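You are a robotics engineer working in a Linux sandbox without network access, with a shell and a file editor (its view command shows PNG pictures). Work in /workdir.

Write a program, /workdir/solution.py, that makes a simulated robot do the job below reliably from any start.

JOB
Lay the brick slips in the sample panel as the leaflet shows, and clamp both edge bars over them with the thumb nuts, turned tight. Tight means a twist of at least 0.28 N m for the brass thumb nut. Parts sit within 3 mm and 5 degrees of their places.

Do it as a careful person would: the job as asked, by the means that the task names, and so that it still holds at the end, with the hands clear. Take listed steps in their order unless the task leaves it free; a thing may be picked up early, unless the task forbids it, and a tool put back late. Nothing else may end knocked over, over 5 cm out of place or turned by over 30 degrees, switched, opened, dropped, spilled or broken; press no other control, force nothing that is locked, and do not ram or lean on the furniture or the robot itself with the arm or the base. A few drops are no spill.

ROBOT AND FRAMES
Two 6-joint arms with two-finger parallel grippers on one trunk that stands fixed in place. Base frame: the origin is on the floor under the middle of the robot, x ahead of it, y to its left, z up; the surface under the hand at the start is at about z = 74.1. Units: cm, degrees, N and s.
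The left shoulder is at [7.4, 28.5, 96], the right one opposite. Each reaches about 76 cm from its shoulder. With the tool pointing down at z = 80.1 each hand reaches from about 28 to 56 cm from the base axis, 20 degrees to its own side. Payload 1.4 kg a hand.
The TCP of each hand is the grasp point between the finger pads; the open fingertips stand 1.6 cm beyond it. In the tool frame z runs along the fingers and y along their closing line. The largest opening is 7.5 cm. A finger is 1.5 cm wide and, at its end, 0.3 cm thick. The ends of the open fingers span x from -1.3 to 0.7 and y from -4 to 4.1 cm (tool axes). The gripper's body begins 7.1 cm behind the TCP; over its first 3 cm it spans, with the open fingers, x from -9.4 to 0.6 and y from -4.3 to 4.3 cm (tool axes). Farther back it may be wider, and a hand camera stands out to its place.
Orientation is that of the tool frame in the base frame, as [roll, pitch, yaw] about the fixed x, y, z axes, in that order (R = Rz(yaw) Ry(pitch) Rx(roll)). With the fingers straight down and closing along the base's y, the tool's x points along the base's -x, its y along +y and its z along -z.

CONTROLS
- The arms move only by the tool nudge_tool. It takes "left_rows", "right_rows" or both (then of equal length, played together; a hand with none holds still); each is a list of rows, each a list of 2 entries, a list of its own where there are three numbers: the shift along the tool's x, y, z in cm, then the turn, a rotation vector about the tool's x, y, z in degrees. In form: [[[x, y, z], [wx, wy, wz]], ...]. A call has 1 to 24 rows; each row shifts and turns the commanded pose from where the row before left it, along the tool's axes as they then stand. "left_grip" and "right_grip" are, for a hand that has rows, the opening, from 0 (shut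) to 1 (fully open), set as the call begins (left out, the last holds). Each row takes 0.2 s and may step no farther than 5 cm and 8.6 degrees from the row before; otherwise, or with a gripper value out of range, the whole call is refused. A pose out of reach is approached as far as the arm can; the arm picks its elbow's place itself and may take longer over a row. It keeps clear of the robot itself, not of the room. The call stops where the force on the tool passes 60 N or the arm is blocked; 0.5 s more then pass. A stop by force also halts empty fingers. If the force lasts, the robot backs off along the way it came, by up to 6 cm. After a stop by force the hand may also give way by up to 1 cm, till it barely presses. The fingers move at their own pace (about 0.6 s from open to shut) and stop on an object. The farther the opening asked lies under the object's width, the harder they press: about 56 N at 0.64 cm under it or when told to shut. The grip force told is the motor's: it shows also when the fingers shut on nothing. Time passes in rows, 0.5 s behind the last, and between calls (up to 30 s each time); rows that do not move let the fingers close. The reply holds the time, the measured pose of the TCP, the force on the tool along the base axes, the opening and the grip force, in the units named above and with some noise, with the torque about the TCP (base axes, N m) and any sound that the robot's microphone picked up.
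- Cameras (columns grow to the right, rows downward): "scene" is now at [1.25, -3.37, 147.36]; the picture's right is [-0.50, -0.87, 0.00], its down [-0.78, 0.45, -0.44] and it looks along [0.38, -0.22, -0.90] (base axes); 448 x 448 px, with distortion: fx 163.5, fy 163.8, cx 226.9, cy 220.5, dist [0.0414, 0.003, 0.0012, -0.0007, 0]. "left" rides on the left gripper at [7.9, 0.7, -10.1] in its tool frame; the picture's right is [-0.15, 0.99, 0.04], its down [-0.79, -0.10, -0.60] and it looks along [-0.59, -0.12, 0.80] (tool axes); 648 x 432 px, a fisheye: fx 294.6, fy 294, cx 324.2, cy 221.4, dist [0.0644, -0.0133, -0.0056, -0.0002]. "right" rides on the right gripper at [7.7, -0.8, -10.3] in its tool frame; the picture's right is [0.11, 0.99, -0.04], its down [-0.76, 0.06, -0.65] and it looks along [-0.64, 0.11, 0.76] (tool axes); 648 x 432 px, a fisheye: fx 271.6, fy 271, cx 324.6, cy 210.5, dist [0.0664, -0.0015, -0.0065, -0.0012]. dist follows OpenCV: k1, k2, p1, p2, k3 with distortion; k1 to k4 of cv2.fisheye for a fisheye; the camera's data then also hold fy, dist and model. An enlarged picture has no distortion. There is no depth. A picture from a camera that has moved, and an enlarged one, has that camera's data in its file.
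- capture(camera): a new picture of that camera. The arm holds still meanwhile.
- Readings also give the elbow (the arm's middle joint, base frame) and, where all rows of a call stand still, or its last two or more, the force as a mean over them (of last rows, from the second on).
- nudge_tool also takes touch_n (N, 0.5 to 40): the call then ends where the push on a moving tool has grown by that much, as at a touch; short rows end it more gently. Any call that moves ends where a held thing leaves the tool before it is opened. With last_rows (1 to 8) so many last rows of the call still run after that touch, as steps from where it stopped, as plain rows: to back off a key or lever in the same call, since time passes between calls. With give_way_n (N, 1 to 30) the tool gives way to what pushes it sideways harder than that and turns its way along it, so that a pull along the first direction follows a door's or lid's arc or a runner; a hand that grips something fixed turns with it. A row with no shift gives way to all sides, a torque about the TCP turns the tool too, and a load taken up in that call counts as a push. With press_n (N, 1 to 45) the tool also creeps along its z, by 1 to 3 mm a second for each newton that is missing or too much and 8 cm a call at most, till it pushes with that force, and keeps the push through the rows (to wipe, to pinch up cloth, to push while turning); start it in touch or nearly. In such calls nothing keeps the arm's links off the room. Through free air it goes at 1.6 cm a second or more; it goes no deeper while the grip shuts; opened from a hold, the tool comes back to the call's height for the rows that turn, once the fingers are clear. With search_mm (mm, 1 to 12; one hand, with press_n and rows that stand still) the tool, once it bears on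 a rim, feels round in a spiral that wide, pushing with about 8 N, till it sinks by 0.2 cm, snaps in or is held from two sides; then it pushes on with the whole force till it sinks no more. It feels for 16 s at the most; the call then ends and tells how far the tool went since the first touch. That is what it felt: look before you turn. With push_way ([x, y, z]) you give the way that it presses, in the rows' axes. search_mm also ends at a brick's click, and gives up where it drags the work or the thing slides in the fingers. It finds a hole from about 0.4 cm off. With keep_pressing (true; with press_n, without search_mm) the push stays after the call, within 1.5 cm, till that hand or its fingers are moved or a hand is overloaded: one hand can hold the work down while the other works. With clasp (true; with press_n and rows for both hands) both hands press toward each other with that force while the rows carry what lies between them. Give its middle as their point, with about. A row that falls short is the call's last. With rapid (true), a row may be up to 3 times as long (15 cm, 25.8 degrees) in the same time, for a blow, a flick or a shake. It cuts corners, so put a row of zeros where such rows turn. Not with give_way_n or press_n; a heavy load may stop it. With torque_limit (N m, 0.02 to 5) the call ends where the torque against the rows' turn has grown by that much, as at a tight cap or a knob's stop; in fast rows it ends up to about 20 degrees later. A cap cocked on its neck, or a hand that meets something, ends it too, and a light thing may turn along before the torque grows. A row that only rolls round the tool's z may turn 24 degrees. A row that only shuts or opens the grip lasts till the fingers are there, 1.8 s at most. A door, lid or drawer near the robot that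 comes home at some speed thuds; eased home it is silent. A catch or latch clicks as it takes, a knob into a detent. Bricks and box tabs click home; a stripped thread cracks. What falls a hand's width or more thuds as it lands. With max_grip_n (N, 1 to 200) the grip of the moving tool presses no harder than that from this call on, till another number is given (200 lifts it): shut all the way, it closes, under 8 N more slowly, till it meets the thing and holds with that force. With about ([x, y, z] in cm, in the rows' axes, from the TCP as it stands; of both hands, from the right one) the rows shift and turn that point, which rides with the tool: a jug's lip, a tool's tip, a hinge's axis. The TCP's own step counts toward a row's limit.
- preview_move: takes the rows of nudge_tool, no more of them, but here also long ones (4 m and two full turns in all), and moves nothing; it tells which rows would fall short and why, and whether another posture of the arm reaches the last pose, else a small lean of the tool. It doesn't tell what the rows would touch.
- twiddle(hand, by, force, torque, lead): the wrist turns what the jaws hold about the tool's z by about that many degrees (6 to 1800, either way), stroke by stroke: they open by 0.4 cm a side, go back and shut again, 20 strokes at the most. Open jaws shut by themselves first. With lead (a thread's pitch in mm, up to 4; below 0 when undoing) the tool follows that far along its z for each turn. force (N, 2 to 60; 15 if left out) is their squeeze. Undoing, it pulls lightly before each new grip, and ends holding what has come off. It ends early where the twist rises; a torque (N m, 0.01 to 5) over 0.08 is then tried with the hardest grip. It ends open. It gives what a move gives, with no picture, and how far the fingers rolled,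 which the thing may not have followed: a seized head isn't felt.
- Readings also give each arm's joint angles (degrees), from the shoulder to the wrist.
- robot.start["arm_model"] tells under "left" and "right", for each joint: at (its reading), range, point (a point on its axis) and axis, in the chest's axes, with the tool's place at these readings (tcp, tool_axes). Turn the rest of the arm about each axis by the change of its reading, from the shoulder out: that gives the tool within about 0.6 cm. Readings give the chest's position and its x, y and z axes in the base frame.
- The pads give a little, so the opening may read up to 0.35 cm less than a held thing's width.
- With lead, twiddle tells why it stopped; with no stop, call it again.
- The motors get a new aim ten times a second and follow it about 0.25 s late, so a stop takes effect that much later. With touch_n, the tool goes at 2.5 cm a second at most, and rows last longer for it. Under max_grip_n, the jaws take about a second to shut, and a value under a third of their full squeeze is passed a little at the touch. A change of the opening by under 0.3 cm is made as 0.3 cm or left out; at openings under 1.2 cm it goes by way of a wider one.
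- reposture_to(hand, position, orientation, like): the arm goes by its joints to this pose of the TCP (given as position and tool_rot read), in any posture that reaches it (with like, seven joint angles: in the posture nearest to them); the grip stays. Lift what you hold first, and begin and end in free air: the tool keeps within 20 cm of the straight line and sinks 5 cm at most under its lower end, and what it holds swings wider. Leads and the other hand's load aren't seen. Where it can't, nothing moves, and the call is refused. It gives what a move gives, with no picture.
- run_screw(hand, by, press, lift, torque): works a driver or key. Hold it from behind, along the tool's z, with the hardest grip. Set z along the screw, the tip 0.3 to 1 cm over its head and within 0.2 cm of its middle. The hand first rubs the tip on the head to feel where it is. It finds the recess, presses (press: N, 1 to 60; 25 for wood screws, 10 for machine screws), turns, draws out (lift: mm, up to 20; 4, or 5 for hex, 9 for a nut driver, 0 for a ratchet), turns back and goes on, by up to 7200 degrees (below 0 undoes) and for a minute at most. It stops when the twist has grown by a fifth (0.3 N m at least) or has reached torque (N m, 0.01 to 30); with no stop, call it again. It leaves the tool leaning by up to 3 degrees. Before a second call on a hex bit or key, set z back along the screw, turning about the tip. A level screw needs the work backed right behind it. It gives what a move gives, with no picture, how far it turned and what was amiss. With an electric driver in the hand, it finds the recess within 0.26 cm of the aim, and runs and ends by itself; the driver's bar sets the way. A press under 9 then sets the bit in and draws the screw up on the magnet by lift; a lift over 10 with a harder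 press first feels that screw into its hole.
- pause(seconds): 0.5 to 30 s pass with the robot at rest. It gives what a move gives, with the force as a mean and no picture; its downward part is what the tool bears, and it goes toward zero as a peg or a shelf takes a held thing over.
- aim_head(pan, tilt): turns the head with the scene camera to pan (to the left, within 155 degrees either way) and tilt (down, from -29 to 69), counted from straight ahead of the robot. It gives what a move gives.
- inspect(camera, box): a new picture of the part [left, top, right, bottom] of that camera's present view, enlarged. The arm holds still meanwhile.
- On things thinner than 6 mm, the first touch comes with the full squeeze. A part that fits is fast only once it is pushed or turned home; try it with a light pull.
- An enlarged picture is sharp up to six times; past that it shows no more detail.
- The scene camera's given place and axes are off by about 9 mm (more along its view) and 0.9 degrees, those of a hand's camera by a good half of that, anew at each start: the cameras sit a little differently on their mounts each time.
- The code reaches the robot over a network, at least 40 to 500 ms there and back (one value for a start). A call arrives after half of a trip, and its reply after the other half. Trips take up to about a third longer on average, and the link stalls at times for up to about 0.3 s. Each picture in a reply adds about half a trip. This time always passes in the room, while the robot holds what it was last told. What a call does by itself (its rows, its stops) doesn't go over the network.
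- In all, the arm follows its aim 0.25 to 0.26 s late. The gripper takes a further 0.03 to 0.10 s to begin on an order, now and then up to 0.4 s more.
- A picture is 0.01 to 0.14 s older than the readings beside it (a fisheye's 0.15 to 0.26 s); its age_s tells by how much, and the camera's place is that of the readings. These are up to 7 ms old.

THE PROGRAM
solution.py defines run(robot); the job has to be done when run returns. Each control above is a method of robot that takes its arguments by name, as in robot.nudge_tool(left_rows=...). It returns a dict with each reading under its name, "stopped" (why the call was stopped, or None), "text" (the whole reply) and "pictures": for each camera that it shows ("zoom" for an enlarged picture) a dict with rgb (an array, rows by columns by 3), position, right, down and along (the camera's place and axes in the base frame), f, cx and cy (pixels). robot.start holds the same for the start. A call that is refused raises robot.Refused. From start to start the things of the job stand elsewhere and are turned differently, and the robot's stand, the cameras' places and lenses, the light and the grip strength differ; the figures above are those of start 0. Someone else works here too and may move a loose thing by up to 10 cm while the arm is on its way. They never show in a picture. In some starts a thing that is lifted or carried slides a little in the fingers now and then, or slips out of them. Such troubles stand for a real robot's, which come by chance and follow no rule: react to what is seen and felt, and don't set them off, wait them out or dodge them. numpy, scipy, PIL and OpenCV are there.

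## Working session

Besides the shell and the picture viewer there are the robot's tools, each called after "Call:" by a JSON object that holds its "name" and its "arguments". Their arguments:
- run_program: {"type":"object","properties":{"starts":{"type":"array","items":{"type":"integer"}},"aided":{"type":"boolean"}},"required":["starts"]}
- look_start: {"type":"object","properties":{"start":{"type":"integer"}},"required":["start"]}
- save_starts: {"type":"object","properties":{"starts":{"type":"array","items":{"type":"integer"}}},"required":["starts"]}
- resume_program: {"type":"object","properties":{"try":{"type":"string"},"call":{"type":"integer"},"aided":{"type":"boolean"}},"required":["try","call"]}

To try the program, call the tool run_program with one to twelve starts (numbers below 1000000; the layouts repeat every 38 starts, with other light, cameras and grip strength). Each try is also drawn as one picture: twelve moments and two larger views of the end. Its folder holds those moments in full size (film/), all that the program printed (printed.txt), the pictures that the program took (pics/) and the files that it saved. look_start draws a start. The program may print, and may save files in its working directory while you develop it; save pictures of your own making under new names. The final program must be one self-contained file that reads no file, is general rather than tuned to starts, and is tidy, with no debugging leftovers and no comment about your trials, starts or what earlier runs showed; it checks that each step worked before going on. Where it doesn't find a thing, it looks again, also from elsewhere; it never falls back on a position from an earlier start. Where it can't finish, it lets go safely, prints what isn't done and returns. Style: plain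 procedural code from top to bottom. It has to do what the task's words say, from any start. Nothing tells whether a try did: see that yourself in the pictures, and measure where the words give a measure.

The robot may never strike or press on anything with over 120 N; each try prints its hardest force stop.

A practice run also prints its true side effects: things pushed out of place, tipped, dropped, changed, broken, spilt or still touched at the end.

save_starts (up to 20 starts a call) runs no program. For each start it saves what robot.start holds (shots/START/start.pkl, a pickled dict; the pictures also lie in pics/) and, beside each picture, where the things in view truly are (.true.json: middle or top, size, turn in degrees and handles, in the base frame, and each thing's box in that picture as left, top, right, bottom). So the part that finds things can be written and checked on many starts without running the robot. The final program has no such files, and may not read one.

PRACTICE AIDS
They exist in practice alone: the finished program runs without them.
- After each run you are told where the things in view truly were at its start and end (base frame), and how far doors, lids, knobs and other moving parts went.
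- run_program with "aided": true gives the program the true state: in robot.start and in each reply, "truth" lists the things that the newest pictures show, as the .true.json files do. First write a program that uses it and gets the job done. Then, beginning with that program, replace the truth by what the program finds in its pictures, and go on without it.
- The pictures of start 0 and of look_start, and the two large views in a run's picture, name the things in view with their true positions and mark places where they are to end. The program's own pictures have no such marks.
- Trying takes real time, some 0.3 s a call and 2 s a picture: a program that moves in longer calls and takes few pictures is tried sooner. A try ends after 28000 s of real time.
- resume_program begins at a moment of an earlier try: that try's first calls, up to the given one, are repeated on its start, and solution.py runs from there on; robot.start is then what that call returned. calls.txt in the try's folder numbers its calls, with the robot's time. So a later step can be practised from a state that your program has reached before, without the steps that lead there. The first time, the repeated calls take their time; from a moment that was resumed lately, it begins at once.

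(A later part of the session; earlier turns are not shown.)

```bash
cd /workdir && cat src/c_survey.py src/d_plan.py
```

```text
# ---------------------------------------------------------------- finding things

FAR_ABOVE = np.array([1, 0, 1e3])
MAP_BORDER = 80
CLUTTER_HEIGHT = 5.5
LOOKS = {"yellow slip": "yellow", "red slip": "red", "half slip": "red", "edge bar": "grey", "thumb nut": "brass"}
# What a part must show at least: its weakest side, its fit, the share of it in view and the share in its colour.
SIGNS = {"yellow slip": (0.03, 0.35, 0.65, 0.9), "red slip": (0.03, 0.35, 0.65, 0.95), "half slip": (0.25, 0.5, 0.75, 0.9),
         "edge bar": (0.03, 0.58, 0.65, 0.7), "thumb nut": (0.03, 0.62, 0.9, 0.15)}


def plan_view(pictures):
    """Joins pictures taken from one place into one that looks straight down. At the height of
    the parts' tops it has two pixels to each cell of the map."""
    eye, cell, level = pictures[0]["camera"][:3, 3], MAP_CELL / 2, table_height() + 1.4
    points = xyz(*np.indices(2 * np.array(MAP_SHAPE))) * cell + (*MAP_CORNER, level)
    rgb, usable = np.zeros(points.shape, np.uint8), np.zeros(points.shape[:2], np.uint8)
    for picture in pictures:
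        pixels = project(picture, points)
        seen = sample(cv2.erode(picture["usable"], disc(2), borderValue=0), pixels) > 0
        rgb[seen], usable[seen] = sample(picture["rgb"], pixels)[seen], 1
    cy, cx = (eye[:2] - MAP_CORNER) / cell
    view = prepared(dict(rgb=rgb, position=eye, right=(0, 1, 0), down=(1, 0, 0), along=(0, 0, -1),
                         f=(eye[2] - level) / cell, cx=cx, cy=cy))
    view["usable"] = cv2.erode(usable, disc(3))
    blot(view, TRUNK, 5)
    return view


def edge_maps(view):
    """Maps of how clear an edge there is, for normals 15 degrees apart."""
    slope, maps = np.stack(np.gradient(view["channels"], axis=(0, 1)), -1), []
    for angle in np.radians(np.arange(0, 180, 15)):
        across, along = length(slope @ (np.cos(angle), np.sin(angle))), length(slope @ (np.sin(angle), -np.cos(angle)))
        clear = np.where(view["usable"], across ** 2 / (across ** 2 + 4 * along ** 2 + 0.02 ** 2), 0.2)
        maps.append(np.pad(cv2.GaussianBlur(np.float32(clear), (0, 0), 1.2)[::2, ::2], MAP_BORDER))
    return maps


def best_places(maps, edges, turns, where=True, least=0.0):
    """Tries a flat edge model all over the map. Gives the poses where it matches, the best first.
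    Even the weakest of its four sides has to be clearer than least."""
    best, best_turn = np.zeros((2, *MAP_SHAPE))
    normals = np.degrees(np.arctan2(edges[:, 7], edges[:, 6]))
    sides = np.round(normals / 90).astype(int) % 4
    for turn in turns:
        clear = np.zeros((4, *MAP_SHAPE), np.float32)
        cells = np.round(apply(pose(turn=(0, 0, turn)), edges[:, :3]) / MAP_CELL).astype(int) + MAP_BORDER
        for (x, y, _), normal, side in zip(cells, normals, sides):
            clear[side] += maps[round((normal + turn) / 15) % 12][x:x + MAP_SHAPE[0], y:y + MAP_SHAPE[1]]
        clear /= np.bincount(sides)[:, None, None]
        score = clear.mean(0) * (clear.min(0) > least) * where
        best, best_turn = np.maximum(best, score), np.where(score > best, turn, best_turn)
    peak = (best == cv2.dilate(best, disc(5))) & (best > 0)
    return pose(xyz(*map_points()[peak].T, table_height()), xyz(z=best_turn[peak]))[np.argsort(-best[peak])]


def head_view(robot):
    """The table as the head camera sees it, from a row of enlarged pictures."""
    lens, pictures = robot.start["pictures"]["scene"], []
    width = int(0.84 * lens["f"])
    top = int(lens["cy"] - 0.42 * width)
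    for left in np.linspace(0, lens["rgb"].shape[1] - width, 4).astype(int).tolist():
        picture = prepared(robot.inspect(camera="scene", box=[left, top, left + width, top + width])["pictures"]["zoom"])
        pictures.append(dict(picture, camera=world["head error"] @ picture["camera"]))
    return plan_view(pictures)


def on_map(view, image):
    """What an image of the view shows at each cell of the table top."""
    return sample(np.float32(image), project(view, xyz(*np.moveaxis(map_points(), -1, 0), table_height())))


def table_colour(view):
    bare = (on_map(view, view["usable"]) > 0.9) & world["table"] & (world["room"] > 2)
    if bare.sum() < 100:
        raise Trouble("the table is not in sight")
    return np.percentile(on_map(view, view["channels"])[bare], 40, axis=0)


def colours(view):
    """The view's channels against the grey of the panel, whatever the camera's colour cast."""
    return cv2.GaussianBlur(view["channels"], (0, 0), 1) - table_colour(view) + world["table tint"]


def has_colour(kind, colour):
    light, warm, red = np.moveaxis(colour, -1, 0)
    if LOOKS[kind] == "grey":
        return (light < 0) & (np.hypot(warm + 0.04, 1.5 * (red + 0.01)) < 0.1)
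    if LOOKS[kind] == "red":
        return (red > 0.07) & (red > 0.62 * warm)
    return (warm > 0.06) & (red < 0.62 * warm)


def guess_panel(maps):
    return best_places(maps, panel_edges(FAR_ABOVE)[::3], np.arange(-180, 0, 2))[0]


def set_scale(scale):
    """A larger kit lies farther from the head camera."""
    world["panel"][:3, 3] = world["head"] + (world["panel"][:3, 3] - world["head"]) * scale / world["scale"]
    world.update({"scale": scale, "table height": world["panel"][2, 3]})


def find_panel(robot):
    """Finds the panel. That it lies level gives the error of the head camera's axes, and the
    table's rough height gives a rough scale."""
    view = head_view(robot)
    maps, eye, fits = edge_maps(view), view["camera"][:3, 3], []
    for world["scale"] in np.arange(0.88, 1.16, 0.03):
        fits.append((*fit(view, guess_panel(maps), panel_edges, (0.7, 0.7, 1.5, 0.7, 0.7, 1)), world["scale"]))
    panel, score, world["scale"] = max(fits, key=lambda found: found[1])
    if score < 0.4:
        raise Trouble("the panel is not in sight")
    world["table tint"] = table_colour(view) - top_colour(view, "panel", panel)
    error = pose(eye, np.degrees(np.cross(panel[:3, 2], (0, 0, 1)))) @ pose(-eye)
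    world.update({"panel": error @ panel, "head": eye, "head error": error})
    set_scale(world["scale"] * (eye[2] - table_height()) / (eye[2] - world["panel"][2, 3]))


def find_leaflets(view):
    """The standing leaflets, each as the four corners of its foot and the two of its ridge."""
    colour, tint = on_map(view, colours(view)), world["table tint"][1:]
    paper = (length(colour[..., 1:] - 0.17 * tint) < 0.36 * length(tint)) & (colour[..., 0] > -0.25)
    paper &= (on_map(view, view["usable"]) > 0.9) & ~map_patch(apply(world["panel"], corners("panel", 1.2)))
    leaflets = []
    for outline in cv2.findContours(cv2.morphologyEx(np.uint8(paper), cv2.MORPH_OPEN, np.ones((3, 3))), cv2.RETR_EXTERNAL, cv2.CHAIN_APPROX_SIMPLE)[0]:
        hull = MAP_CORNER + MAP_CELL * cv2.approxPolyDP(cv2.convexHull(outline), 2.5, True)[:, 0, ::-1]
        if cv2.contourArea(outline) * MAP_CELL ** 2 > 80 and hull[:, 0].min() > 35:
            sides = np.roll(hull, -1, 0) - hull
            front = np.argmax(sides[:, 1] - 2 * np.abs(sides[:, 0]) - 3 * (hull[:, 0] + sides[:, 0] / 2))
            along = xyz(*sides[front]) / length(sides[front])
            back = np.cross(along, (0, 0, 1)) * np.clip(length(sides[front]), 38, 50)
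            profile = np.array([0 * back, 0.46 * back, 0.23 * back + xyz(z=0.63 * length(back))])
            leaflets.append(xyz(*hull[front], table_height()) + np.r_[profile, profile + xyz(*sides[front])])
    return leaflets


def share(view, mask, kind, T):
    """How much of a part's top lies on the mask."""
    return sample(np.float32(mask), top_pixels(view, kind, T)).mean()


def footprint(kind, T, margin=0.0):
    return map_patch(apply(T, corners(kind, margin)))


def candidates(view, lenience):
    """What has the outline and the colour of a part, as (score, kind, pose), the best first."""
    maps, colour, found = edge_maps(view), colours(view), []
    near = length(map_points() - world["panel"][:2, 3]) < 70
    for kind in filter(is_missing, KINDS):
        least_clear, least_score, least_seen, least_coloured = SIGNS[kind]
        coloured, edges = has_colour(kind, colour) & (view["usable"] > 0), part_edges(kind, FAR_ABOVE, False)
        where = near & (cv2.blur(np.float32(coloured), (13, 13))[::2, ::2] > 0.7 * least_coloured)
        for guess in best_places(maps, edges, np.arange(0, 1 if kind == "thumb nut" else 180, 3), where, least_clear)[:16]:
            T, score = fit(view, guess, lambda _: edges, (0.4, 0.4, 0.5, 0, 0, 2 * (kind != "thumb nut")))
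            seen = share(view, view["usable"], kind, T)
            if score + lenience > least_score and seen > least_seen and share(view, coloured, kind, T) > least_coloured * seen:
                found.append((score + 0.3 * seen, kind, T))
    return sorted(found, key=lambda candidate: -candidate[0])


def add_part(part):
    """Notes a loose part, if one of its kind is missing and it isn't one that is known already."""
    kind, cells = part["kind"], footprint(part["kind"], part["pose"])
    seated = [footprint(SEATS[seat][0], world["panel"] @ T, 0.6) for seat, T in world["seated"].items() if LOOKS[SEATS[seat][0]] == LOOKS[kind]]
    loose = [footprint(other["kind"], other["pose"]) for other in world["parts"] if LOOKS[other["kind"]] == LOOKS[kind]]
    if is_missing(kind) and all((cells & np.any(known, 0)).sum() < most * cells.sum() for known, most in ((seated, 0.8), (loose, 0.3))):
        world["parts"].append(part)


def find_parts(view, lenience=0.0):
    """Notes the loose parts in a view. One that lies on the panel is nearer the camera by its height."""
    for _, kind, T in candidates(view, lenience):
        support = np.percentile(panel_heights()[footprint(kind, T, -0.6)], [20, 80]).mean()
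        ray = apply(T, xyz(z=size_of(kind)[2])) - view["camera"][:3, 3]
        add_part({"kind": kind, "pose": pose(ray / ray[2] * (table_height() + support - T[2, 3])) @ T, "perched": support > 0})


def map_table(view):
    """Maps the bare table, and as clutter the leaflets and whatever else is not of the kit."""
    colour, tint = colours(view), world["table tint"][1:]
    smooth = length(np.concatenate(np.gradient(colour, axis=(0, 1)), -1)) < 0.02
    seen = on_map(view, view["usable"]) > 0.9
    bare = seen & (on_map(view, smooth & (colour[..., 1:] @ tint > 0.5 * tint @ tint)) > 0.9)
    panel = footprint("panel", world["panel"], 4)
    kit = np.any([footprint(part["kind"], part["pose"], 2.6) for part in world["parts"]] + [panel], 0)
    _, labels = cv2.connectedComponents(cv2.morphologyEx(np.uint8(bare | panel), cv2.MORPH_OPEN, disc(3)))
    top = np.uint8(map_patch(map_points()[labels == map_value(labels, world["panel"][:3, 3])]))
    things = cv2.morphologyEx(np.uint8(seen & ~bare & ~kit) & cv2.erode(top, disc(5 / MAP_CELL)), cv2.MORPH_OPEN, disc(2))
    world["table"], world["clutter"] = (bare | kit) & (cv2.erode(top, disc(2)) > 0), CLUTTER_HEIGHT * things
    for leaflet in world["leaflets"]:
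        rise = leaflet[2] - leaflet[0]
        height = rise[2] * (1 - np.abs((map_points() - leaflet[2, :2]) @ rise[:2]) / (rise[:2] @ rise[:2]))
        world["clutter"] = np.maximum(world["clutter"], map_patch(leaflet) * height)


def survey(robot):
    """Brings all that is known of the table up to date from the head camera. What is hidden from
    it, or still shows its colour, stays where it was."""
    view = head_view(robot)
    guesses = (world["panel"], guess_panel(edge_maps(view)))
    panel, score = max((fit(view, guess, panel_edges, (0.5, 0.5, 0, 0, 0, 1)) for guess in guesses), key=lambda found: found[1])
    if score > 0.3 and not is_within(gap(world["panel"], panel), 0.3, 1, 0.6):
        world["panel"] = panel
    world["leaflets"] = find_leaflets(view)
    for leaflet in world["leaflets"]:
        blot(view, leaflet, 3)
    colour = colours(view)
    possible = {kind: has_colour(kind, colour) | (view["usable"] == 0) for kind in KINDS}

    def presence(kind, T):
        return share(view, possible[kind], kind, T) / SIGNS[kind][3]

    world["seated"] = {seat: T for seat, T in world["seated"].items() if presence(SEATS[seat][0], world["panel"] @ T) > 0.25}
    known, world["parts"] = world["parts"], []
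    find_parts(view)
    for part in known:
        if presence(part["kind"], part["pose"]) > 0.8:
            add_part(part)
    map_table(view)


# ---------------------------------------------------------------- free space

# Maps of the table have x along their rows and y along their columns.
MAP_CORNER, MAP_CELL, MAP_SHAPE = np.array([-10.0, -100.0]), 0.4, (280, 440)
# The robot's trunk, and the front, side and top of the zone that its controller keeps the arms out of.
TRUNK = np.array([(x, y, z) for x in (-10, 13.5) for y in (-40.5, 40.5) for z in (70, 92)])
TRUNK_ZONE, TRUNK_ZONE_FLOOR = np.array([16.3, 44.6, 87.5]), 78
TRUNK_PLATE = (-10, -45.4, 77.5), (17.1, 45.4, 85)
TRAVEL_HEIGHT = 8.5


def map_points():
    return MAP_CORNER + MAP_CELL * np.moveaxis(np.indices(MAP_SHAPE), 0, -1)


def map_value(grid, points):
    cell = np.clip(np.round((points[..., :2] - MAP_CORNER) / MAP_CELL).astype(int), 0, np.array(MAP_SHAPE) - 1)
    return grid[cell[..., 0], cell[..., 1]]


def map_patch(points):
    """The cells under a convex body."""
    cells = np.int32(np.round((points[:, :2] - MAP_CORNER) / MAP_CELL))[:, ::-1]
    return cv2.fillConvexPoly(np.zeros(MAP_SHAPE, np.uint8), cv2.convexHull(np.ascontiguousarray(cells)), 1) > 0


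def disc(radius):
    return cv2.getStructuringElement(cv2.MORPH_ELLIPSE, (2 * round(radius) + 1,) * 2)


def heights_of(bodies):
    return np.max([map_patch(body) * (body[:, 2].max() - table_height()) for body in bodies], 0)


def panel_heights():
    return heights_of([apply(world["panel"] @ T, corners(kind)) for kind, T in panel_solids() + [("panel", np.eye(4))]])


def map_obstacles(without=None):
    """Maps the height of everything over the table, as it is and with a margin round it."""
    loose = [apply(part["pose"], corners(part["kind"])) for part in world["parts"] if part is not without]
    shoulders = [shoulder(hand) + xyz((-4, 4, 4, -4), (-4, -4, 4, 4), 4) for hand in SIDE]
    heights = np.maximum(heights_of(loose + shoulders + [TRUNK]), np.maximum(world["clutter"], panel_heights() if "panel" in world else 0))
    world["heights"], world["heights with margin"] = heights, cv2.dilate(heights, disc(1.6 / MAP_CELL))
    world["room"] = (cv2.distanceTransform(np.uint8(heights == 0), cv2.DIST_L2, 5) - 0.5) * MAP_CELL


def room_round(kind, T):
    """How far a part at each of these poses would be from the nearest other thing."""
    x, y, _ = corners(kind)[2]
    footprint = xyz(*np.meshgrid(np.linspace(-x, x, int(2 + 1.3 * x)), np.linspace(-y, y, int(2 + y)))).reshape(-1, 3)
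    return map_value(world["room"], apply(T, footprint)).min(-1)


def finger_points(opening):
    outline = [(0.6, 0.3, 1.6), (-0.8, 0.3, 1.5), (-2.0, 0.2, -0.3), (0.7, 0.5, 0), (-3.9, 0.3, -3.4), (0.7, 2.0, -4.7)]
    return np.array([(x, way * (y + opening / 2), z) for way in (-1, 1) for x, y, z in outline])


def body_points(hand, T, joints, opening):
    """The outermost points of the camera (four), the gripper and the wrist's motors, for each hand pose."""
    gripper = [(x, way * y, z) for x in (-9.4, -4.4, 0.6) for way in (-1, 1) for y, z in ((opening / 2 + 2.55, -5), (4.3, -7.3))]
    gripper += [(1.5, 0, -4), (1.2, 0, -8), (2.5, 0, -19)]
    camera = [arms[hand]["mount"][:3, 3] + (x, y, z) for x, z in ((0.9, 0.7), (2.4, -1.2)) for y in (-1.2, 1.2)]
    motors = [(-11, y, z) for y, z in ((0, 3), (0, -3), (3, 0), (-3, 0))] + [(x, y, z) for x, z in ((-5, 0), (-4, -8), (4, -8), (4, 2)) for y in (-4, 4)]
    wrist = pose(apply(T, [-WRIST_TO_TCP])[:, 0], xyz(z=-SIDE[hand] * joints[:, 0])) @ pose(turn=xyz(y=joints[:, 1:4].sum(1)))
    return np.concatenate([apply(T, camera + gripper), apply(wrist, motors)], 1)


def room_to_trunk(hand, joints, opening, sink):
    """How far the hand, as its joints read, stays out of the zone round the trunk."""
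    T = link_poses(hand, joints)[-1]
    points = np.concatenate([body_points(hand, T, joints, opening), apply(T, finger_points(opening))], 1)
    beyond = xyz(points[..., 0], np.abs(points[..., 1]), points[..., 2] - sink) - TRUNK_ZONE
    beyond[:, :4] += 1
    return np.maximum(beyond.max(-1), TRUNK_ZONE_FLOOR - points[..., 2]).min(-1)


def strain(hand, T, opening=FULL_OPENING, sink=0.5):
    """How awkward each hand pose is: infinite where it is out of reach or would touch something.
    The arm may have to be commanded lower by sink."""
    joints, spare = readings_for(hand, T)
    leeway = np.minimum(joints - JOINT_RANGE[:, 0], JOINT_RANGE[:, 1] - joints).min(-1)
    fine = (spare > 0.25) & (leeway > 2)
    cost = np.full(spare.shape, np.inf)
    T, joints, spare, leeway = T[fine], joints[fine], spare[fine], leeway[fine]
    fingers, body = apply(T, finger_points(opening)), body_points(hand, T, joints, opening)
    finger_room = (fingers[..., 2] - map_value(world["heights"], fingers)).min(-1) - table_height()
    body_room = (body[..., 2] - map_value(world["heights with margin"], body)).min(-1) - table_height()
    near, trunk_room = T[:, 0, 3] < 36, np.full(len(T), 9.0)
    trunk_room[near] = room_to_trunk(hand, joints[near], opening, sink)
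    awkward = (4 * np.exp(-spare) + 3 * np.exp(-leeway / 6) + np.maximum(spare - 30, 0) / 4
               + 6 * np.exp(-np.abs(body_room) / 1.2) + 7 * np.exp(-np.abs(trunk_room)))
    for barred in arms[hand]["barred"]:
        unlike = (((T - barred) / [0.35, 0.35, 0.35, 6]) ** 2).sum((1, 2))
        awkward = np.where(unlike < 0.4, np.inf, np.maximum(awkward, 15 * np.exp(-unlike)))
    cost[fine] = np.where((finger_room > -0.25) & (body_room > 0.8) & (trunk_room > 0.3), awkward, np.inf)
    return cost


def tip_pose(place, yaw=0, tilt=0, roll=0):
    """The hand with its fingertips at a place, pointing ahead along yaw by tilt from straight down."""
    return pose(place, xyz(z=yaw)) @ pose(turn=-xyz(y=tilt)) @ pose(turn=xyz(z=roll)) @ DOWN @ pose(-FINGERTIP)


def to_polar(hand, T):
    """A hand pose as seen from the shoulder: bearing, radius, height and turn from straight down."""
    tip = apply(T, FINGERTIP) - shoulder(hand)
    bearing = np.degrees(np.arctan2(tip[1], tip[0]))
    return np.r_[bearing, length(tip[:2]), tip[2], turn_of(pose(turn=(0, 0, -bearing)) @ T @ DOWN)]


def from_polar(hand, polar):
    swing = pose(shoulder(hand), xyz(z=polar[..., 0]))
    return swing @ pose(xyz(polar[..., 1], 0, polar[..., 2]), polar[..., 3:]) @ DOWN @ pose(-FINGERTIP)


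def tip_height(T):
    return (T @ np.r_[FINGERTIP, 1])[..., 2] - table_height()


def in_reach(hand, T):
    """A hand pose in free air, drawn toward the shoulder where the arm would run out of stretch."""
    short = np.maximum(np.clip(0.2 * (tip_height(T) - 3), 0, 1.2) - readings_for(hand, T)[1], 0)
    toward = (shoulder(hand) - T[..., :3, 3]) * [1, 1, 0]
    return pose(toward * (short / length(toward))[..., None]) @ T


def lifted(hand, T):
    """A hand pose raised to the height for travel."""
    return in_reach(hand, raised(T, np.maximum(TRAVEL_HEIGHT - tip_height(T), 0)))


def sweep(hand, stops):
    """Closely spaced hand poses through stops given in polar form."""
    legs = []
    for start, end in zip(stops, stops[1:]):
        count = int(1 + length((end - start) / [3.5, 3, 2, 7, 7, 7]))
        legs.append(start + (end - start) * np.arange(1, count + 1)[:, None] / count)
    return from_polar(hand, np.vstack(legs))


def route(hand, start, goal, opening):
    """A free way from one hand pose to another: up, round the shoulder, and down."""
    first, last = to_polar(hand, lifted(hand, start)), to_polar(hand, lifted(hand, goal))
    detours = [[]]
    for rise in (0, 6):
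        for radius in (48, 40, 32, 25):
            for upright in (1, 0):
                detours.append([np.r_[end[0], radius, max(first[2], last[2]) + rise, end[3:] * upright] for end in (first, last)])
    costs = []
    for detour in detours:
        strains = strain(hand, sweep(hand, [first] + detour + [last]), opening)
        tight_start = np.isfinite(strains).argmax()
        costs.append(100 * tight_start + (strains[tight_start:] + 1).sum())
    if min(costs) > 1000:
        raise Trouble("there is no free way for the arm")
    return sweep(hand, [to_polar(hand, start), first] + detours[np.argmin(costs)] + [last, to_polar(hand, goal)])


# ---------------------------------------------------------------- choosing grips

# How far the fingertips go below a part's top, and where along it they may hold it. A long slip
# is held toward the end nearer the hand's camera, so that this end stays in view.
GRIP_DEPTH = {"yellow slip": 0.9, "red slip": 0.9, "half slip": 0.8, "edge bar": 0.75, "thumb nut": 1.15}
GRIP_PLACES = {"yellow slip": (3.2, 4.5), "red slip": (3.2, 4.5), "half slip": (0.5, -1.5, 2.5),
               "edge bar": (0.5, -1.5, 2.5), "thumb nut": (0,)}
# Tilted farther than this, the shut fingers touch with their slippery backs instead of their pads.
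PAD_TILT = 43


def variety(count):
    """Chance costs, which make a step go another way after it has failed."""
    return world["chance"].uniform(0, min(world["failures"], 3), count)


def grips_for(kind):
    """Hand poses in a part's frame, and how poor a grip each is."""
    turns, tilts = (0, 180), (-20, -10, 0, 10, 18, 25, 31, 36)
    if kind == "thumb nut":
        turns, tilts = np.arange(0, 360, 15), tilts + (40, 44, 47, 50)
    turn, tilt, place = (a.ravel() for a in np.meshgrid(turns, tilts, GRIP_PLACES[kind]))
    tip = xyz(-place, 0, SIZE[kind][2] - GRIP_DEPTH[kind]) * world["scale"] + xyz(z=0.5 * np.abs(np.sin(np.radians(tilt))))
    return pose(turn=xyz(z=turn)) @ tip_pose(tip, 0, tilt), (tilt / 20) ** 2 + 0.5 * np.abs(place - GRIP_PLACES[kind][0])


def same_looks(kind):
    """The turns that leave a part as it was."""
    return pose(turn=xyz(z=np.arange(0, 360, 15 if kind == "thumb nut" else 180)))


def opening_for(kind):
    return min(size_of(kind)[1] + 1.5, FULL_OPENING)


def grip_strain(hand, T, opening, sink=0.5):
    """The strain of going down to hand poses from the height for travel."""
    cost = strain(hand, T, opening, sink)
    cost[cost < np.inf] += 0.5 * strain(hand, lifted(hand, T[cost < np.inf]), opening)
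    return cost


def seat_strain(hand, kind, seats, grips):
    """For each grip: the least strain of seating the part with it, and the seat and pose for that."""
    choices = [(seat, seat_pose(seat) @ turn) for seat in seats for turn in same_looks(kind)]
    hands = raised(world["panel"] @ np.array([T for _, T in choices])[:, None] @ grips, 1.0)
    costs = grip_strain(hand, hands, size_of(kind)[1])
    if kind == "thumb nut":
        for swing in (-25, 25):
            costs += strain(hand, hands @ pose(turn=(0, 0, swing)), size_of(kind)[1])
        costs[:, slant(grips) > 1] = np.inf
    # Each arm takes the seats on its own side first.
    costs += np.array([[-0.15 * SIDE[hand] * (world["panel"][:3, :3] @ T[:3, 3])[1]] for _, T in choices])
    return costs.min(0), [choices[i] for i in costs.argmin(0)]


def free_spots(kind):
    """Poses on the bare table where a part can be put down for a new grip."""
    turns = (0,) if kind == "thumb nut" else np.arange(0, 360, 30)
    x, y, turn = (a.ravel() for a in np.meshgrid(np.arange(20, 62, 3), np.arange(-66, 45, 3), turns))
    spots = pose(xyz(x, y, table_height()), xyz(z=turn))
    return spots[(room_round(kind, spots) > 1.8) & map_value(world["table"], apply(spots, corners(kind))).all(1)]


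def plan_move(part, away_from=None):
    """The best next move for a part, straight to a seat or to a spot from which it can be seated:
    (cost, hand, grip, seat or None, pose there). With away_from, it only makes room for that part."""
    kind = part["kind"]
    map_obstacles(part)
    grips, poor = grips_for(kind)
    take, put, plans = {}, {}, []
    for hand in SIDE:
        take[hand] = poor + grip_strain(hand, part["pose"] @ grips, opening_for(kind)) + variety(len(grips)) + variety(1)
        put[hand], where = seat_strain(hand, kind, open_seats(kind), grips)
        best = np.argmin(take[hand] + put[hand] + poor)
        plans.append(((take[hand] + put[hand] + poor)[best], hand, grips[best], *where[best]))
    spots = free_spots(kind)
    if away_from:
        plans, spots = [(np.inf, None, None, None, None)], spots[length(spots[:, :3, 3] - away_from["pose"][:3, 3]) > 30]
    if min(plan[0] for plan in plans) > 6 and len(spots) and np.isfinite(list(take.values())).any():
        there = {hand: grip_strain(hand, spots[:, None] @ grips, opening_for(kind)) for hand in SIDE}
        onward = np.min([(there[hand] + 2 * poor + put[hand]).min(1) for hand in SIDE], 0)
        by_second_spot = [(there[hand] + poor + (there[hand] + onward[:, None]).min(0)).min(1) + 6 for hand in SIDE]
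        onward = np.min([onward] + by_second_spot, 0) + 0.03 * length(spots[:, :3, 3] - part["pose"][:3, 3])
        for hand in SIDE:
            total = take[hand] + there[hand] + onward[:, None] + 6
            spot, best = np.unravel_index(total.argmin(), total.shape)
            plans.append((total[spot, best], hand, grips[best], None, spots[spot]))
    return min(plans, key=lambda plan: plan[0])


def best_press(hand, part, shift):
    """The least strain of drawing a part along, and the hand's pose in the part's frame for that.
    The fingertips press ahead of the middle, so that the part trails straight."""
    size, way = size_of(part["kind"]), shift @ part["pose"][:3, :3]
    foremost = way * ((size[:2] / 2 - 1.2) / (np.abs(way[:2]) + 1e-9)).min()
    bearing = to_polar(hand, tip_pose(part["pose"][:3, 3]))[0]
    ahead, yaw, tilt, roll = (a.ravel() for a in np.meshgrid((0.25, 1), (bearing, 0), (-30, -15, 0, 15, 30, PAD_TILT, 50, 58, 64), np.arange(-105, 106, 15)))
    presses = tip_pose(apply(part["pose"], ahead[:, None] * foremost + xyz(z=size[2])), yaw, tilt, roll)
    cost = sum(grip_strain(hand, pose(share * shift) @ presses, 0, 3) for share in (0, 0.5, 1)) / 3
    cost += ahead + (tilt / 40) ** 2 + 5 * (tilt > PAD_TILT) + (roll / 120) ** 2 + variety(len(cost))
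    return cost.min(), inv(part["pose"]) @ presses[cost.argmin()]


def plan_slide(part):
    """The first stroke of sliding a part, under the shut fingers, to where it can be gripped:
    (cost, hand, the hand's pose in the part's frame, shift)."""
    kind, start = part["kind"], part["pose"]
    map_obstacles(part)

    def strokes(step, lengths):
        angle, far = np.meshgrid(np.radians(np.arange(0, 360, step)), lengths)
        return xyz(far * np.cos(angle), far * np.sin(angle)).reshape(-1, 3)

    def tightness(before, shifts):
        way = pose(before[:, None] + shifts[:, None] * np.linspace(0.1, 1, 10)[:, None]) @ start
        room = room_round(kind, way)
        free = (room.min(1) > min(0.5, room_round(kind, start) - 0.1)) & (room[:, -1] > 0.5)
        on_table = way[:, -1, 0, 3] > min(start[0, 3] - 0.1, 22)
        return np.where(free & on_table, length(shifts) * (0.15 + 0.5 * np.exp(-room).mean(1)), np.inf)

    first, second = strokes(6, (1.5, 3, 5, 8, 11, 15, 19, 23, 28)), strokes(45, (0, 3, 6, 10))[7:]
    cost = tightness(0 * first, first)
    first, cost = np.repeat(first[cost < np.inf], len(second), 0), np.repeat(cost[cost < np.inf], len(second))
    second = np.resize(second, first.shape)
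    cost = cost + tightness(first, second) + 0.7 * second.any(1) + variety(len(cost))
    first, second, cost = first[cost < np.inf], second[cost < np.inf], cost[cost < np.inf]
    ends, index = np.unique(np.round((first + second) / [1, 2, 1]) * [1, 2, 1], axis=0, return_inverse=True)
    grips, poor = grips_for(kind)
    there = (pose(ends) @ start)[:, None] @ grips[poor < 2]
    cost += np.min([(grip_strain(hand, there, opening_for(kind) + 1) + poor[poor < 2]).min(1) for hand in SIDE], 0)[index]

    plans = [(np.inf, None, None, None)]
    for _ in range(30):
        if not np.isfinite(cost).any():
            break
        best = cost.argmin()
        shift = first[best] * min(1, 12 / length(first[best]))
        for hand in SIDE:
            effort, press = best_press(hand, part, shift)
            plans.append((effort + cost[best], hand, press, shift))
        cost[length(first - first[best]) < 0.1 * length(first[best])] = np.inf
    return min(plans, key=lambda plan: plan[0])
```

```bash
cd /workdir && cat src/e_arm.py src/g_main.py
```

```text
# ---------------------------------------------------------------- moving an arm

def note(hand, reply):
    """Keeps an arm's readings. The first joint has play, so it trails its motor."""
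    arm, read = arms[hand], pose(reply[hand + "_position"])
    read[:3, :3] = Rotation.from_euler("xyz", reply[hand + "_tool_rot"], degrees=True).as_matrix()
    joints = joints_for(hand, read)[0]
    swung = joints[0] - arm.get("joints", joints)[0]
    arm.update(read=read, joints=joints, opening=reply[hand + "_opening"], twist=reply[hand + "_wrist_torque"][2],
               trail=np.clip(arm.get("trail", 0) - swung / BASE_PLAY, -1, 1))


def hand_pose(hand, then=None):
    """Where the fingers are now, or were at earlier readings."""
    arm = arms[hand]
    readings = then or arm
    return true_pose(hand, arm["errors"], readings["joints"] + [readings["trail"] * BASE_PLAY, 0, 0, 0, 0, 0])


def commanded(hand):
    """Where the motors are sent: beyond the aim by what friction holds each joint back, and by
    what it gives under the force that the fingertips are to push with."""
    arm = arms[hand]
    joints = joints_for(hand, arm["aim"])[0]
    tips = (link_poses(hand, joints + np.eye(7, 6))[-1] @ pose(FINGERTIP))[:, :3, 3]
    torques = (tips[:6] - tips[6]) @ arm["push"] / np.radians(100)
    return link_poses(hand, joints + arm["drag"] + JOINT_GIVE * torques)[-1]


def send(robot, hand, aims, opening=None, push=(0, 0, 0), **options):
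    """Leads the arm through the aims, which are poses as it reads them. Tells whether it got
    through without a stop."""
    arm, rows = arms[hand], []
    for aim in aims:
        before, change = commanded(hand), joints_for(hand, aim)[0] - joints_for(hand, arm["aim"])[0]
        full = JOINT_DRAG * [1, to_polar(hand, aim)[1] / 45, 1, 1, 1, 1]
        arm.update(aim=aim, drag=np.clip(arm["drag"] + 3 * change, -full, full), push=np.clip(push, arm["push"] - 2, arm["push"] + 2))
        step = inv(before) @ commanded(hand)
        turn = turn_of(step)
        count = int(1 + max(length(step[:3, 3]) / 4.5, length(turn) / (24 if options.get("rapid") else 8)))
        rows += [[(step[:3, 3] / count @ pose(turn=turn * i / count)[:3, :3]).tolist(), (turn / count).tolist()] for i in range(count)]
    if opening is not None:
        options[hand + "_grip"] = float(min(opening / FULL_OPENING, 1))
    for first in range(0, len(rows), 24):
        reply = robot.nudge_tool(**{hand + "_rows": rows[first:first + 24]}, **options)
        note(hand, reply)
        if reply["stopped"] or "out of reach" in reply["text"]:
            arm.update(aim=arm["read"], push=np.zeros(3))
            if "robot's body" in reply["text"]:
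                arm["barred"].append(hand_pose(hand))
            return False
    return True


def set_opening(robot, hand, opening, **options):
    send(robot, hand, [arms[hand]["aim"]] * 6, opening, **options)


def move(robot, hand, goal, **options):
    """Moves the hand straight by what lies between it and the goal. Of the lead that the aim
    already has, only so much is kept, which bounds the push on anything in the way."""
    arm, bound = arms[hand], np.repeat([0.6, 2], 3)
    lead = gap(arm["read"], arm["aim"])
    step = gap(hand_pose(hand), in_reach(hand, goal)) + np.clip(lead, -bound, bound) - lead
    count = int(1 + length(step[:3]) / 1.2)
    return send(robot, hand, [stepped(arm["aim"], step * share) for share in np.linspace(0.2 / count, 1, count + 1)], **options)


def settle(robot, hand, goal, across, height, turn, tries=5):
    """Corrects the hand's pose until it is near enough to the goal."""
    goal = in_reach(hand, goal)
    for _ in range(tries):
        miss = gap(hand_pose(hand), goal)
        if is_within(miss, across, height, turn):
            return True
        move(robot, hand, goal if abs(miss[2]) > height else raised(goal, -miss[2]))
    return is_within(gap(hand_pose(hand), goal), across, height, turn)


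def travel(robot, hand, goal, opening=None):
    """Takes the hand to the goal over everything on the table."""
    arm, goal = arms[hand], in_reach(hand, goal)
    way = route(hand, hand_pose(hand), goal, arm["opening"] if opening is None else opening)
    arm["aim"] = arm["read"]
    through = send(robot, hand, link_poses(hand, readings_for(hand, way)[0])[-1], opening)
    arm["aim"] = arm["read"]
    if not through or not settle(robot, hand, goal, 0.9, 0.9, 3, 3):
        raise Trouble("the arm did not arrive")


def park(robot, hand):
    """Swings the arm aside, clear of the other arm and of the head camera's view."""
    rest = from_polar(hand, np.array([100 * SIDE[hand], 26, 0, 0, 0, 0]))
    if length(gap(hand_pose(hand), rest)[:3]) > 5:
        travel(robot, hand, rest)


# ---------------------------------------------------------------- the hand cameras

def look(robot, hand):
    """A picture by the hand's camera, with the hand itself and the lens's rim masked."""
    picture, T = prepared(robot.capture(camera=hand)["pictures"][hand]), hand_pose(hand)
    picture["camera"] = T @ arms[hand]["mount"]
    rows, columns = np.indices(picture["usable"].shape)
    picture["usable"][np.hypot(columns - picture["cx"], rows - picture["cy"]) > 1.08 * picture["f"]] = 0
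    for finger in finger_points(arms[hand]["opening"]).reshape(2, -1, 3):
        finger = np.vstack([finger, finger[-2:] + [(-2.5, 0, -4), (0, 0.5, -2.4)]])
        face = finger * [1, 0, 1] + xyz(y=np.sign(finger[0, 1]) * arms[hand]["opening"] / 2)
        blot(picture, apply(T, np.vstack([finger, face])), 4)
    for y in np.arange(-12, 12, 2):
        blot(picture, apply(T, [(0.7, y + dy, z) for dy in (0, 2) for z in (-6.8, -11)]), 4)
    return picture


def find_mount(robot, hand):
    """Measures where the camera sits on the hand, from the outline of the open fingers."""
    picture = prepared(robot.capture(camera=hand)["pictures"][hand])
    picture["camera"] = inv(arms[hand]["read"]) @ picture["camera"]
    fingers, score = fit(picture, np.eye(4), finger_edges, (0.7, 0.6, 0.7, 0.06, 0.06, 0.3))
    return score, inv(fingers) @ picture["camera"]


def calibration_views(hand):
    """Varied hand poses from which the camera sees much of the panel."""
    side, views = SIDE[hand], []
    for along, across, height, yaw, tilt in ((8, -2, 17, -20, 0), (12, 2, 10, -75, 0), (-4, -3, 9, -85, 20), (-6, -4, 10, -10, 10),
                                             (13, -3, 9, 35, -10), (11, 3, 9, 0, 30), (4, -5, 9, -120, -5), (15, -4, 7, -30, 0)):
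        middle = world["panel"][:3, 3] + (across, side * along, height)
        toward = (shoulder(hand) - middle) * [1, 1, 0]
        choices = tip_pose(middle + np.arange(0, 14, 2)[:, None] * toward / length(toward), side * yaw, tilt)
        views += list(choices[strain(hand, choices) < 2][:1])
    return views


def show_panel(robot, hand):
    """Shows the panel to a hand's camera from several sides, and keeps the pictures and readings."""
    arm, best, sights = arms[hand], 0, []
    map_obstacles()
    for view in calibration_views(hand):
        travel(robot, hand, view, FULL_OPENING)
        if best < 0.72:
            score, mount = find_mount(robot, hand)
            if score > best:
                best, arm["mount"] = score, mount
        sights.append({"joints": arm["joints"], "trail": arm["trail"], "picture": look(robot, hand)})
    park(robot, hand)
    arm["sights"] = sights


def solve_errors(hand):
    """Works out from the pictures of the panel where the fingers truly are for given readings."""
    arm = arms[hand]

    def misses(unknowns):
        arm["errors"] = unknowns * ERROR_SPREAD
        rows = [gap(hand_pose(hand, sight), T) / np.repeat([0.08, 0.15], 3) for sight, T in seen]
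        return np.concatenate(rows + [unknowns])

    solution = np.zeros(len(ERROR_SPREAD))
    for shift, turn in ((1.2, 2.5), (0.5, 1.0), (0.2, 0.4)):
        seen = []
        for sight in arm["sights"]:
            T, picture = hand_pose(hand, sight), sight["picture"]
            picture["camera"] = T @ arm["mount"]
            panel, score = fit(picture, world["panel"], panel_edges, [shift] * 3 + [turn] * 3, apply(inv(world["panel"]), T[:3, 3]))
            if score > 0.35:
                seen.append((sight, world["panel"] @ inv(panel) @ T))
        if len(seen) < 2:
            raise Trouble(f"the {hand} hand's camera does not find the panel")
        solution = least_squares(misses, solution, loss="soft_l1", f_scale=3, max_nfev=15).x
        misses(solution)


# ---------------------------------------------------------------- the job

TRIES = 6
HEAD_AIMS = [(0, 60), (-20, 60), (20, 60), (0, 50), (0, 69), (-40, 60)]
# Where the hand cameras search, ahead of the robot and beside the panel's middle. The strip
# along the trunk, which the head camera can't see, comes first.
SEARCH_PLACES = [(19, -12), (19, 12), (19, -38), (19, 38)] + [(x, y) for x in (40, 62) for y in (-38, -12, 12, 38)]


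def park_all(robot, but=None):
    for hand in SIDE:
        if hand != but:
            park(robot, hand)


def search(robot, place):
    """Looks for parts round a place on the table with a hand's camera."""
    yaw, back = (a.ravel() for a in np.meshgrid(np.arange(-120, 121, 15), (7, 12, 17)))
    views = tip_pose(place + (0, 0, 17), yaw) @ pose(xyz(back))
    views, back = (a[apply(views, [arms["left"]["mount"][:3, 3]])[:, 0, 0] > 17] for a in (views, back))
    costs = {hand: strain(hand, views) + 0.2 * back + variety(len(views)) for hand in SIDE}
    hand = min(SIDE, key=lambda hand: costs[hand].min())
    if costs[hand].min() < np.inf:
        park_all(robot, but=hand)
        travel(robot, hand, views[costs[hand].argmin()], FULL_OPENING)
        view = plan_view([look(robot, hand)])
        rows, columns = np.indices(view["usable"].shape)
        view["usable"][np.hypot(columns - view["cx"], rows - view["cy"]) > 1.4 * view["f"]] = 0
        for leaflet in world["leaflets"]:
            blot(view, leaflet, 3)
        find_parts(view, lenience=0.1)


def look_over(robot):
    """Surveys the table, and searches with the hands for what is missing then."""
    map_obstacles()
    park_all(robot)
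    survey(robot)
    for x, y in SEARCH_PLACES:
        if world["gauged"] and any(map(is_missing, KINDS)):
            map_obstacles()
            with suppress(Trouble):
                search(robot, xyz(x, y + world["panel"][1, 3], table_height()))


def face_panel(robot):
    map_obstacles()
    park_all(robot)
    pan, tilt = HEAD_AIMS[world["failures"]]
    robot.aim_head(pan=pan, tilt=tilt)
    find_panel(robot)


def calibrate(robot, hand):
    show_panel(robot, hand)
    solve_errors(hand)


def gauge(robot):
    """Measures the kit's scale by shutting the fingers on the slip that is easiest to reach."""
    choices = [(np.inf, None, None, None)]
    for part in world["parts"]:
        if part["kind"].endswith("slip"):
            map_obstacles(part)
            grips, poor = grips_for(part["kind"])
            for hand in SIDE:
                cost = poor + grip_strain(hand, part["pose"] @ grips, FULL_OPENING) + variety(len(grips)) + variety(1)
                choices.append((cost.min() + (part["kind"] == "half slip"), hand, part, grips[cost.argmin()]))
    cost, hand, part, grip = min(choices, key=lambda choice: choice[0])
    if cost == np.inf:
        raise Trouble("no slip can be reached")
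    map_obstacles(part)
    grasp(robot, hand, part, grip)
    width = arms[hand]["opening"] + PAD_GIVE
    open_and_leave(robot, hand, width + 1)
    park(robot, hand)
    set_scale(width / SIZE[part["kind"]][1])
    for hand in SIDE:
        solve_errors(hand)
    world.update(parts=[], gauged=True)


def best_plan(planner, parts):
    return min((planner(part) + (part,) for part in parts), key=lambda plan: plan[0])


def plan_room(blocked):
    """The move of a neighbour that does most to free a part that can't be reached."""
    plans, parts = [(np.inf,) * 6], world["parts"]
    for other in parts:
        distance = length(other["pose"][:3, 3] - blocked["pose"][:3, 3])
        if other is not blocked and distance < 28:
            cost, *rest = plan_move(other, away_from=blocked)
            forget(other)
            plans.append((cost + distance / 5 + min(plan_move(blocked)[0], plan_slide(blocked)[0], 60), *rest, other))
            world["parts"] = parts
    return min(plans, key=lambda plan: plan[0])


def advance(robot, kind):
    """Makes the best next move toward seating a part of this kind: takes it if it can be gripped,
    or slides it to where it can (a nut would tip over), or else makes room round it."""
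    parts = loose_parts(kind)
    cost, hand, grip, seat, target, part = best_plan(plan_move, parts)
    if cost == np.inf:
        cost, hand, press, shift, part = best_plan(plan_slide, parts)
        if cost < np.inf and kind != "thumb nut":
            map_obstacles(part)
            park_all(robot, but=hand)
            slide(robot, hand, part, press, shift)
            return
        cost, hand, grip, seat, target, part, _ = best_plan(plan_room, parts)
    if cost == np.inf:
        raise Trouble(f"no {kind} can be reached")
    map_obstacles(part)
    park_all(robot, but=hand)
    pick_up(robot, hand, part, grip)
    if seat is None:
        set_down(robot, hand, target)
    elif kind == "thumb nut":
        screw_on(robot, hand, seat)
    else:
        seat_load(robot, hand, seat, target)


def return_to(robot, part, seat):
    """Finishes a part that was left or dropped at its seat."""
    forget(part)
    map_obstacles()
    grips, poor = grips_for(part["kind"])
    plans = []
    for hand in SIDE:
        cost, where = seat_strain(hand, part["kind"], [seat], grips)
        cost = cost + poor + variety(len(grips))
        plans.append((cost.min(), hand, where[cost.argmin()][1], grips[cost.argmin()]))
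    _, hand, target, grip = min(plans, key=lambda plan: plan[0])
    park_all(robot, but=hand)
    finish_in_place(robot, hand, seat, target, grip)


def seat_one(robot, kind):
    """Brings one more part of this kind into a seat."""
    seats = open_seats(kind)
    for _ in range(10):
        at_seat = [(part, seat) for part in loose_parts(kind) for seat in seats for turn in same_looks(kind)
                   if is_within(gap(part["pose"], world["panel"] @ seat_pose(seat) @ turn), 0.8, 3, 8)]
        if at_seat and (world["failures"] < 3 or kind == "thumb nut"):
            return_to(robot, *at_seat[0])
        elif loose_parts(kind):
            advance(robot, kind)
        else:
            raise Trouble(f"no loose {kind} is in sight")
        if open_seats(kind) != seats:
            return
    raise Trouble(f"the {kind} gets no nearer to its place")


def free_hand(robot, hand):
    """After a failed step: takes the hand up and away from the trunk, and puts down what it still holds."""
    arm = arms[hand]
    map_obstacles()
    if hand_pose(hand)[2, 3] < TRUNK_ZONE[2]:
        move(robot, hand, lifted(hand, hand_pose(hand)))
        move(robot, hand, lifted(hand, pose(xyz(np.clip(26 - hand_pose(hand)[0, 3], 0, 5))) @ hand_pose(hand)))
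    if arm["load"] and arm["opening"] > 0.5:
        kind, grip = arm["load"]["kind"], inv(arm["load"]["pose"])
        spots = free_spots(kind)
        cost = grip_strain(hand, spots @ grip, opening_for(kind)) + 0.05 * length(spots[:, :3, 3] - hand_pose(hand)[:3, 3])
        if not np.isfinite(cost).any():
            raise Trouble(f"there is no room to put the {kind} down")
        set_down(robot, hand, spots[np.argmin(cost + variety(len(cost)))])
    arm["load"] = None


def insist(robot, step, *arguments):
    """Does a step. Where it fails, the hands are freed, the table is looked over and it is tried again."""
    for world["failures"] in range(TRIES):
        try:
            if world["failures"] and "panel" in world:
                for hand in SIDE:
                    free_hand(robot, hand)
                look_over(robot)
            step(robot, *arguments)
            return
        except (Trouble, robot.Refused) as trouble:
            print(f"A step failed: {trouble}.")
    raise Trouble(f"the step failed {TRIES} times")


def run(robot):
    for hand in SIDE:
        arms[hand] = {"push": np.zeros(3), "drag": np.zeros(6), "errors": np.zeros(len(ERROR_SPREAD)), "barred": [], "load": None}
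        note(hand, robot.start)
        arms[hand].update(aim=arms[hand]["read"], mount=inv(arms[hand]["read"]) @ prepared(robot.start["pictures"][hand])["camera"])
    world.clear()
    world.update({"scale": 1.0, "gauged": False, "table height": ROUGH_TABLE_HEIGHT, "head error": np.eye(4), "parts": [], "seated": {},
                  "clutter": np.zeros(MAP_SHAPE), "table": map_points()[..., 0] > 25, "chance": np.random.default_rng(0)})
    try:
        insist(robot, face_panel)
        insist(robot, look_over)
        for hand in SIDE:
            insist(robot, calibrate, hand)
        insist(robot, gauge)
        for _ in range(2 * len(KINDS)):
            insist(robot, look_over)
            unfinished = [kind for kind in KINDS if open_seats(kind)]
            if not unfinished:
                break
            for _ in open_seats(unfinished[0]):
                insist(robot, seat_one, unfinished[0])
    except Trouble as trouble:
        print(f"Giving up: {trouble}.")
        for hand in SIDE:
            with suppress(Trouble, robot.Refused):
                free_hand(robot, hand)
                park(robot, hand)
    undone = [f"{len(open_seats(kind))} x {kind}" for kind in KINDS if open_seats(kind)]
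    print("Not done: " + ", ".join(undone) if undone else "The panel is laid and both thumb nuts are tight.")
```

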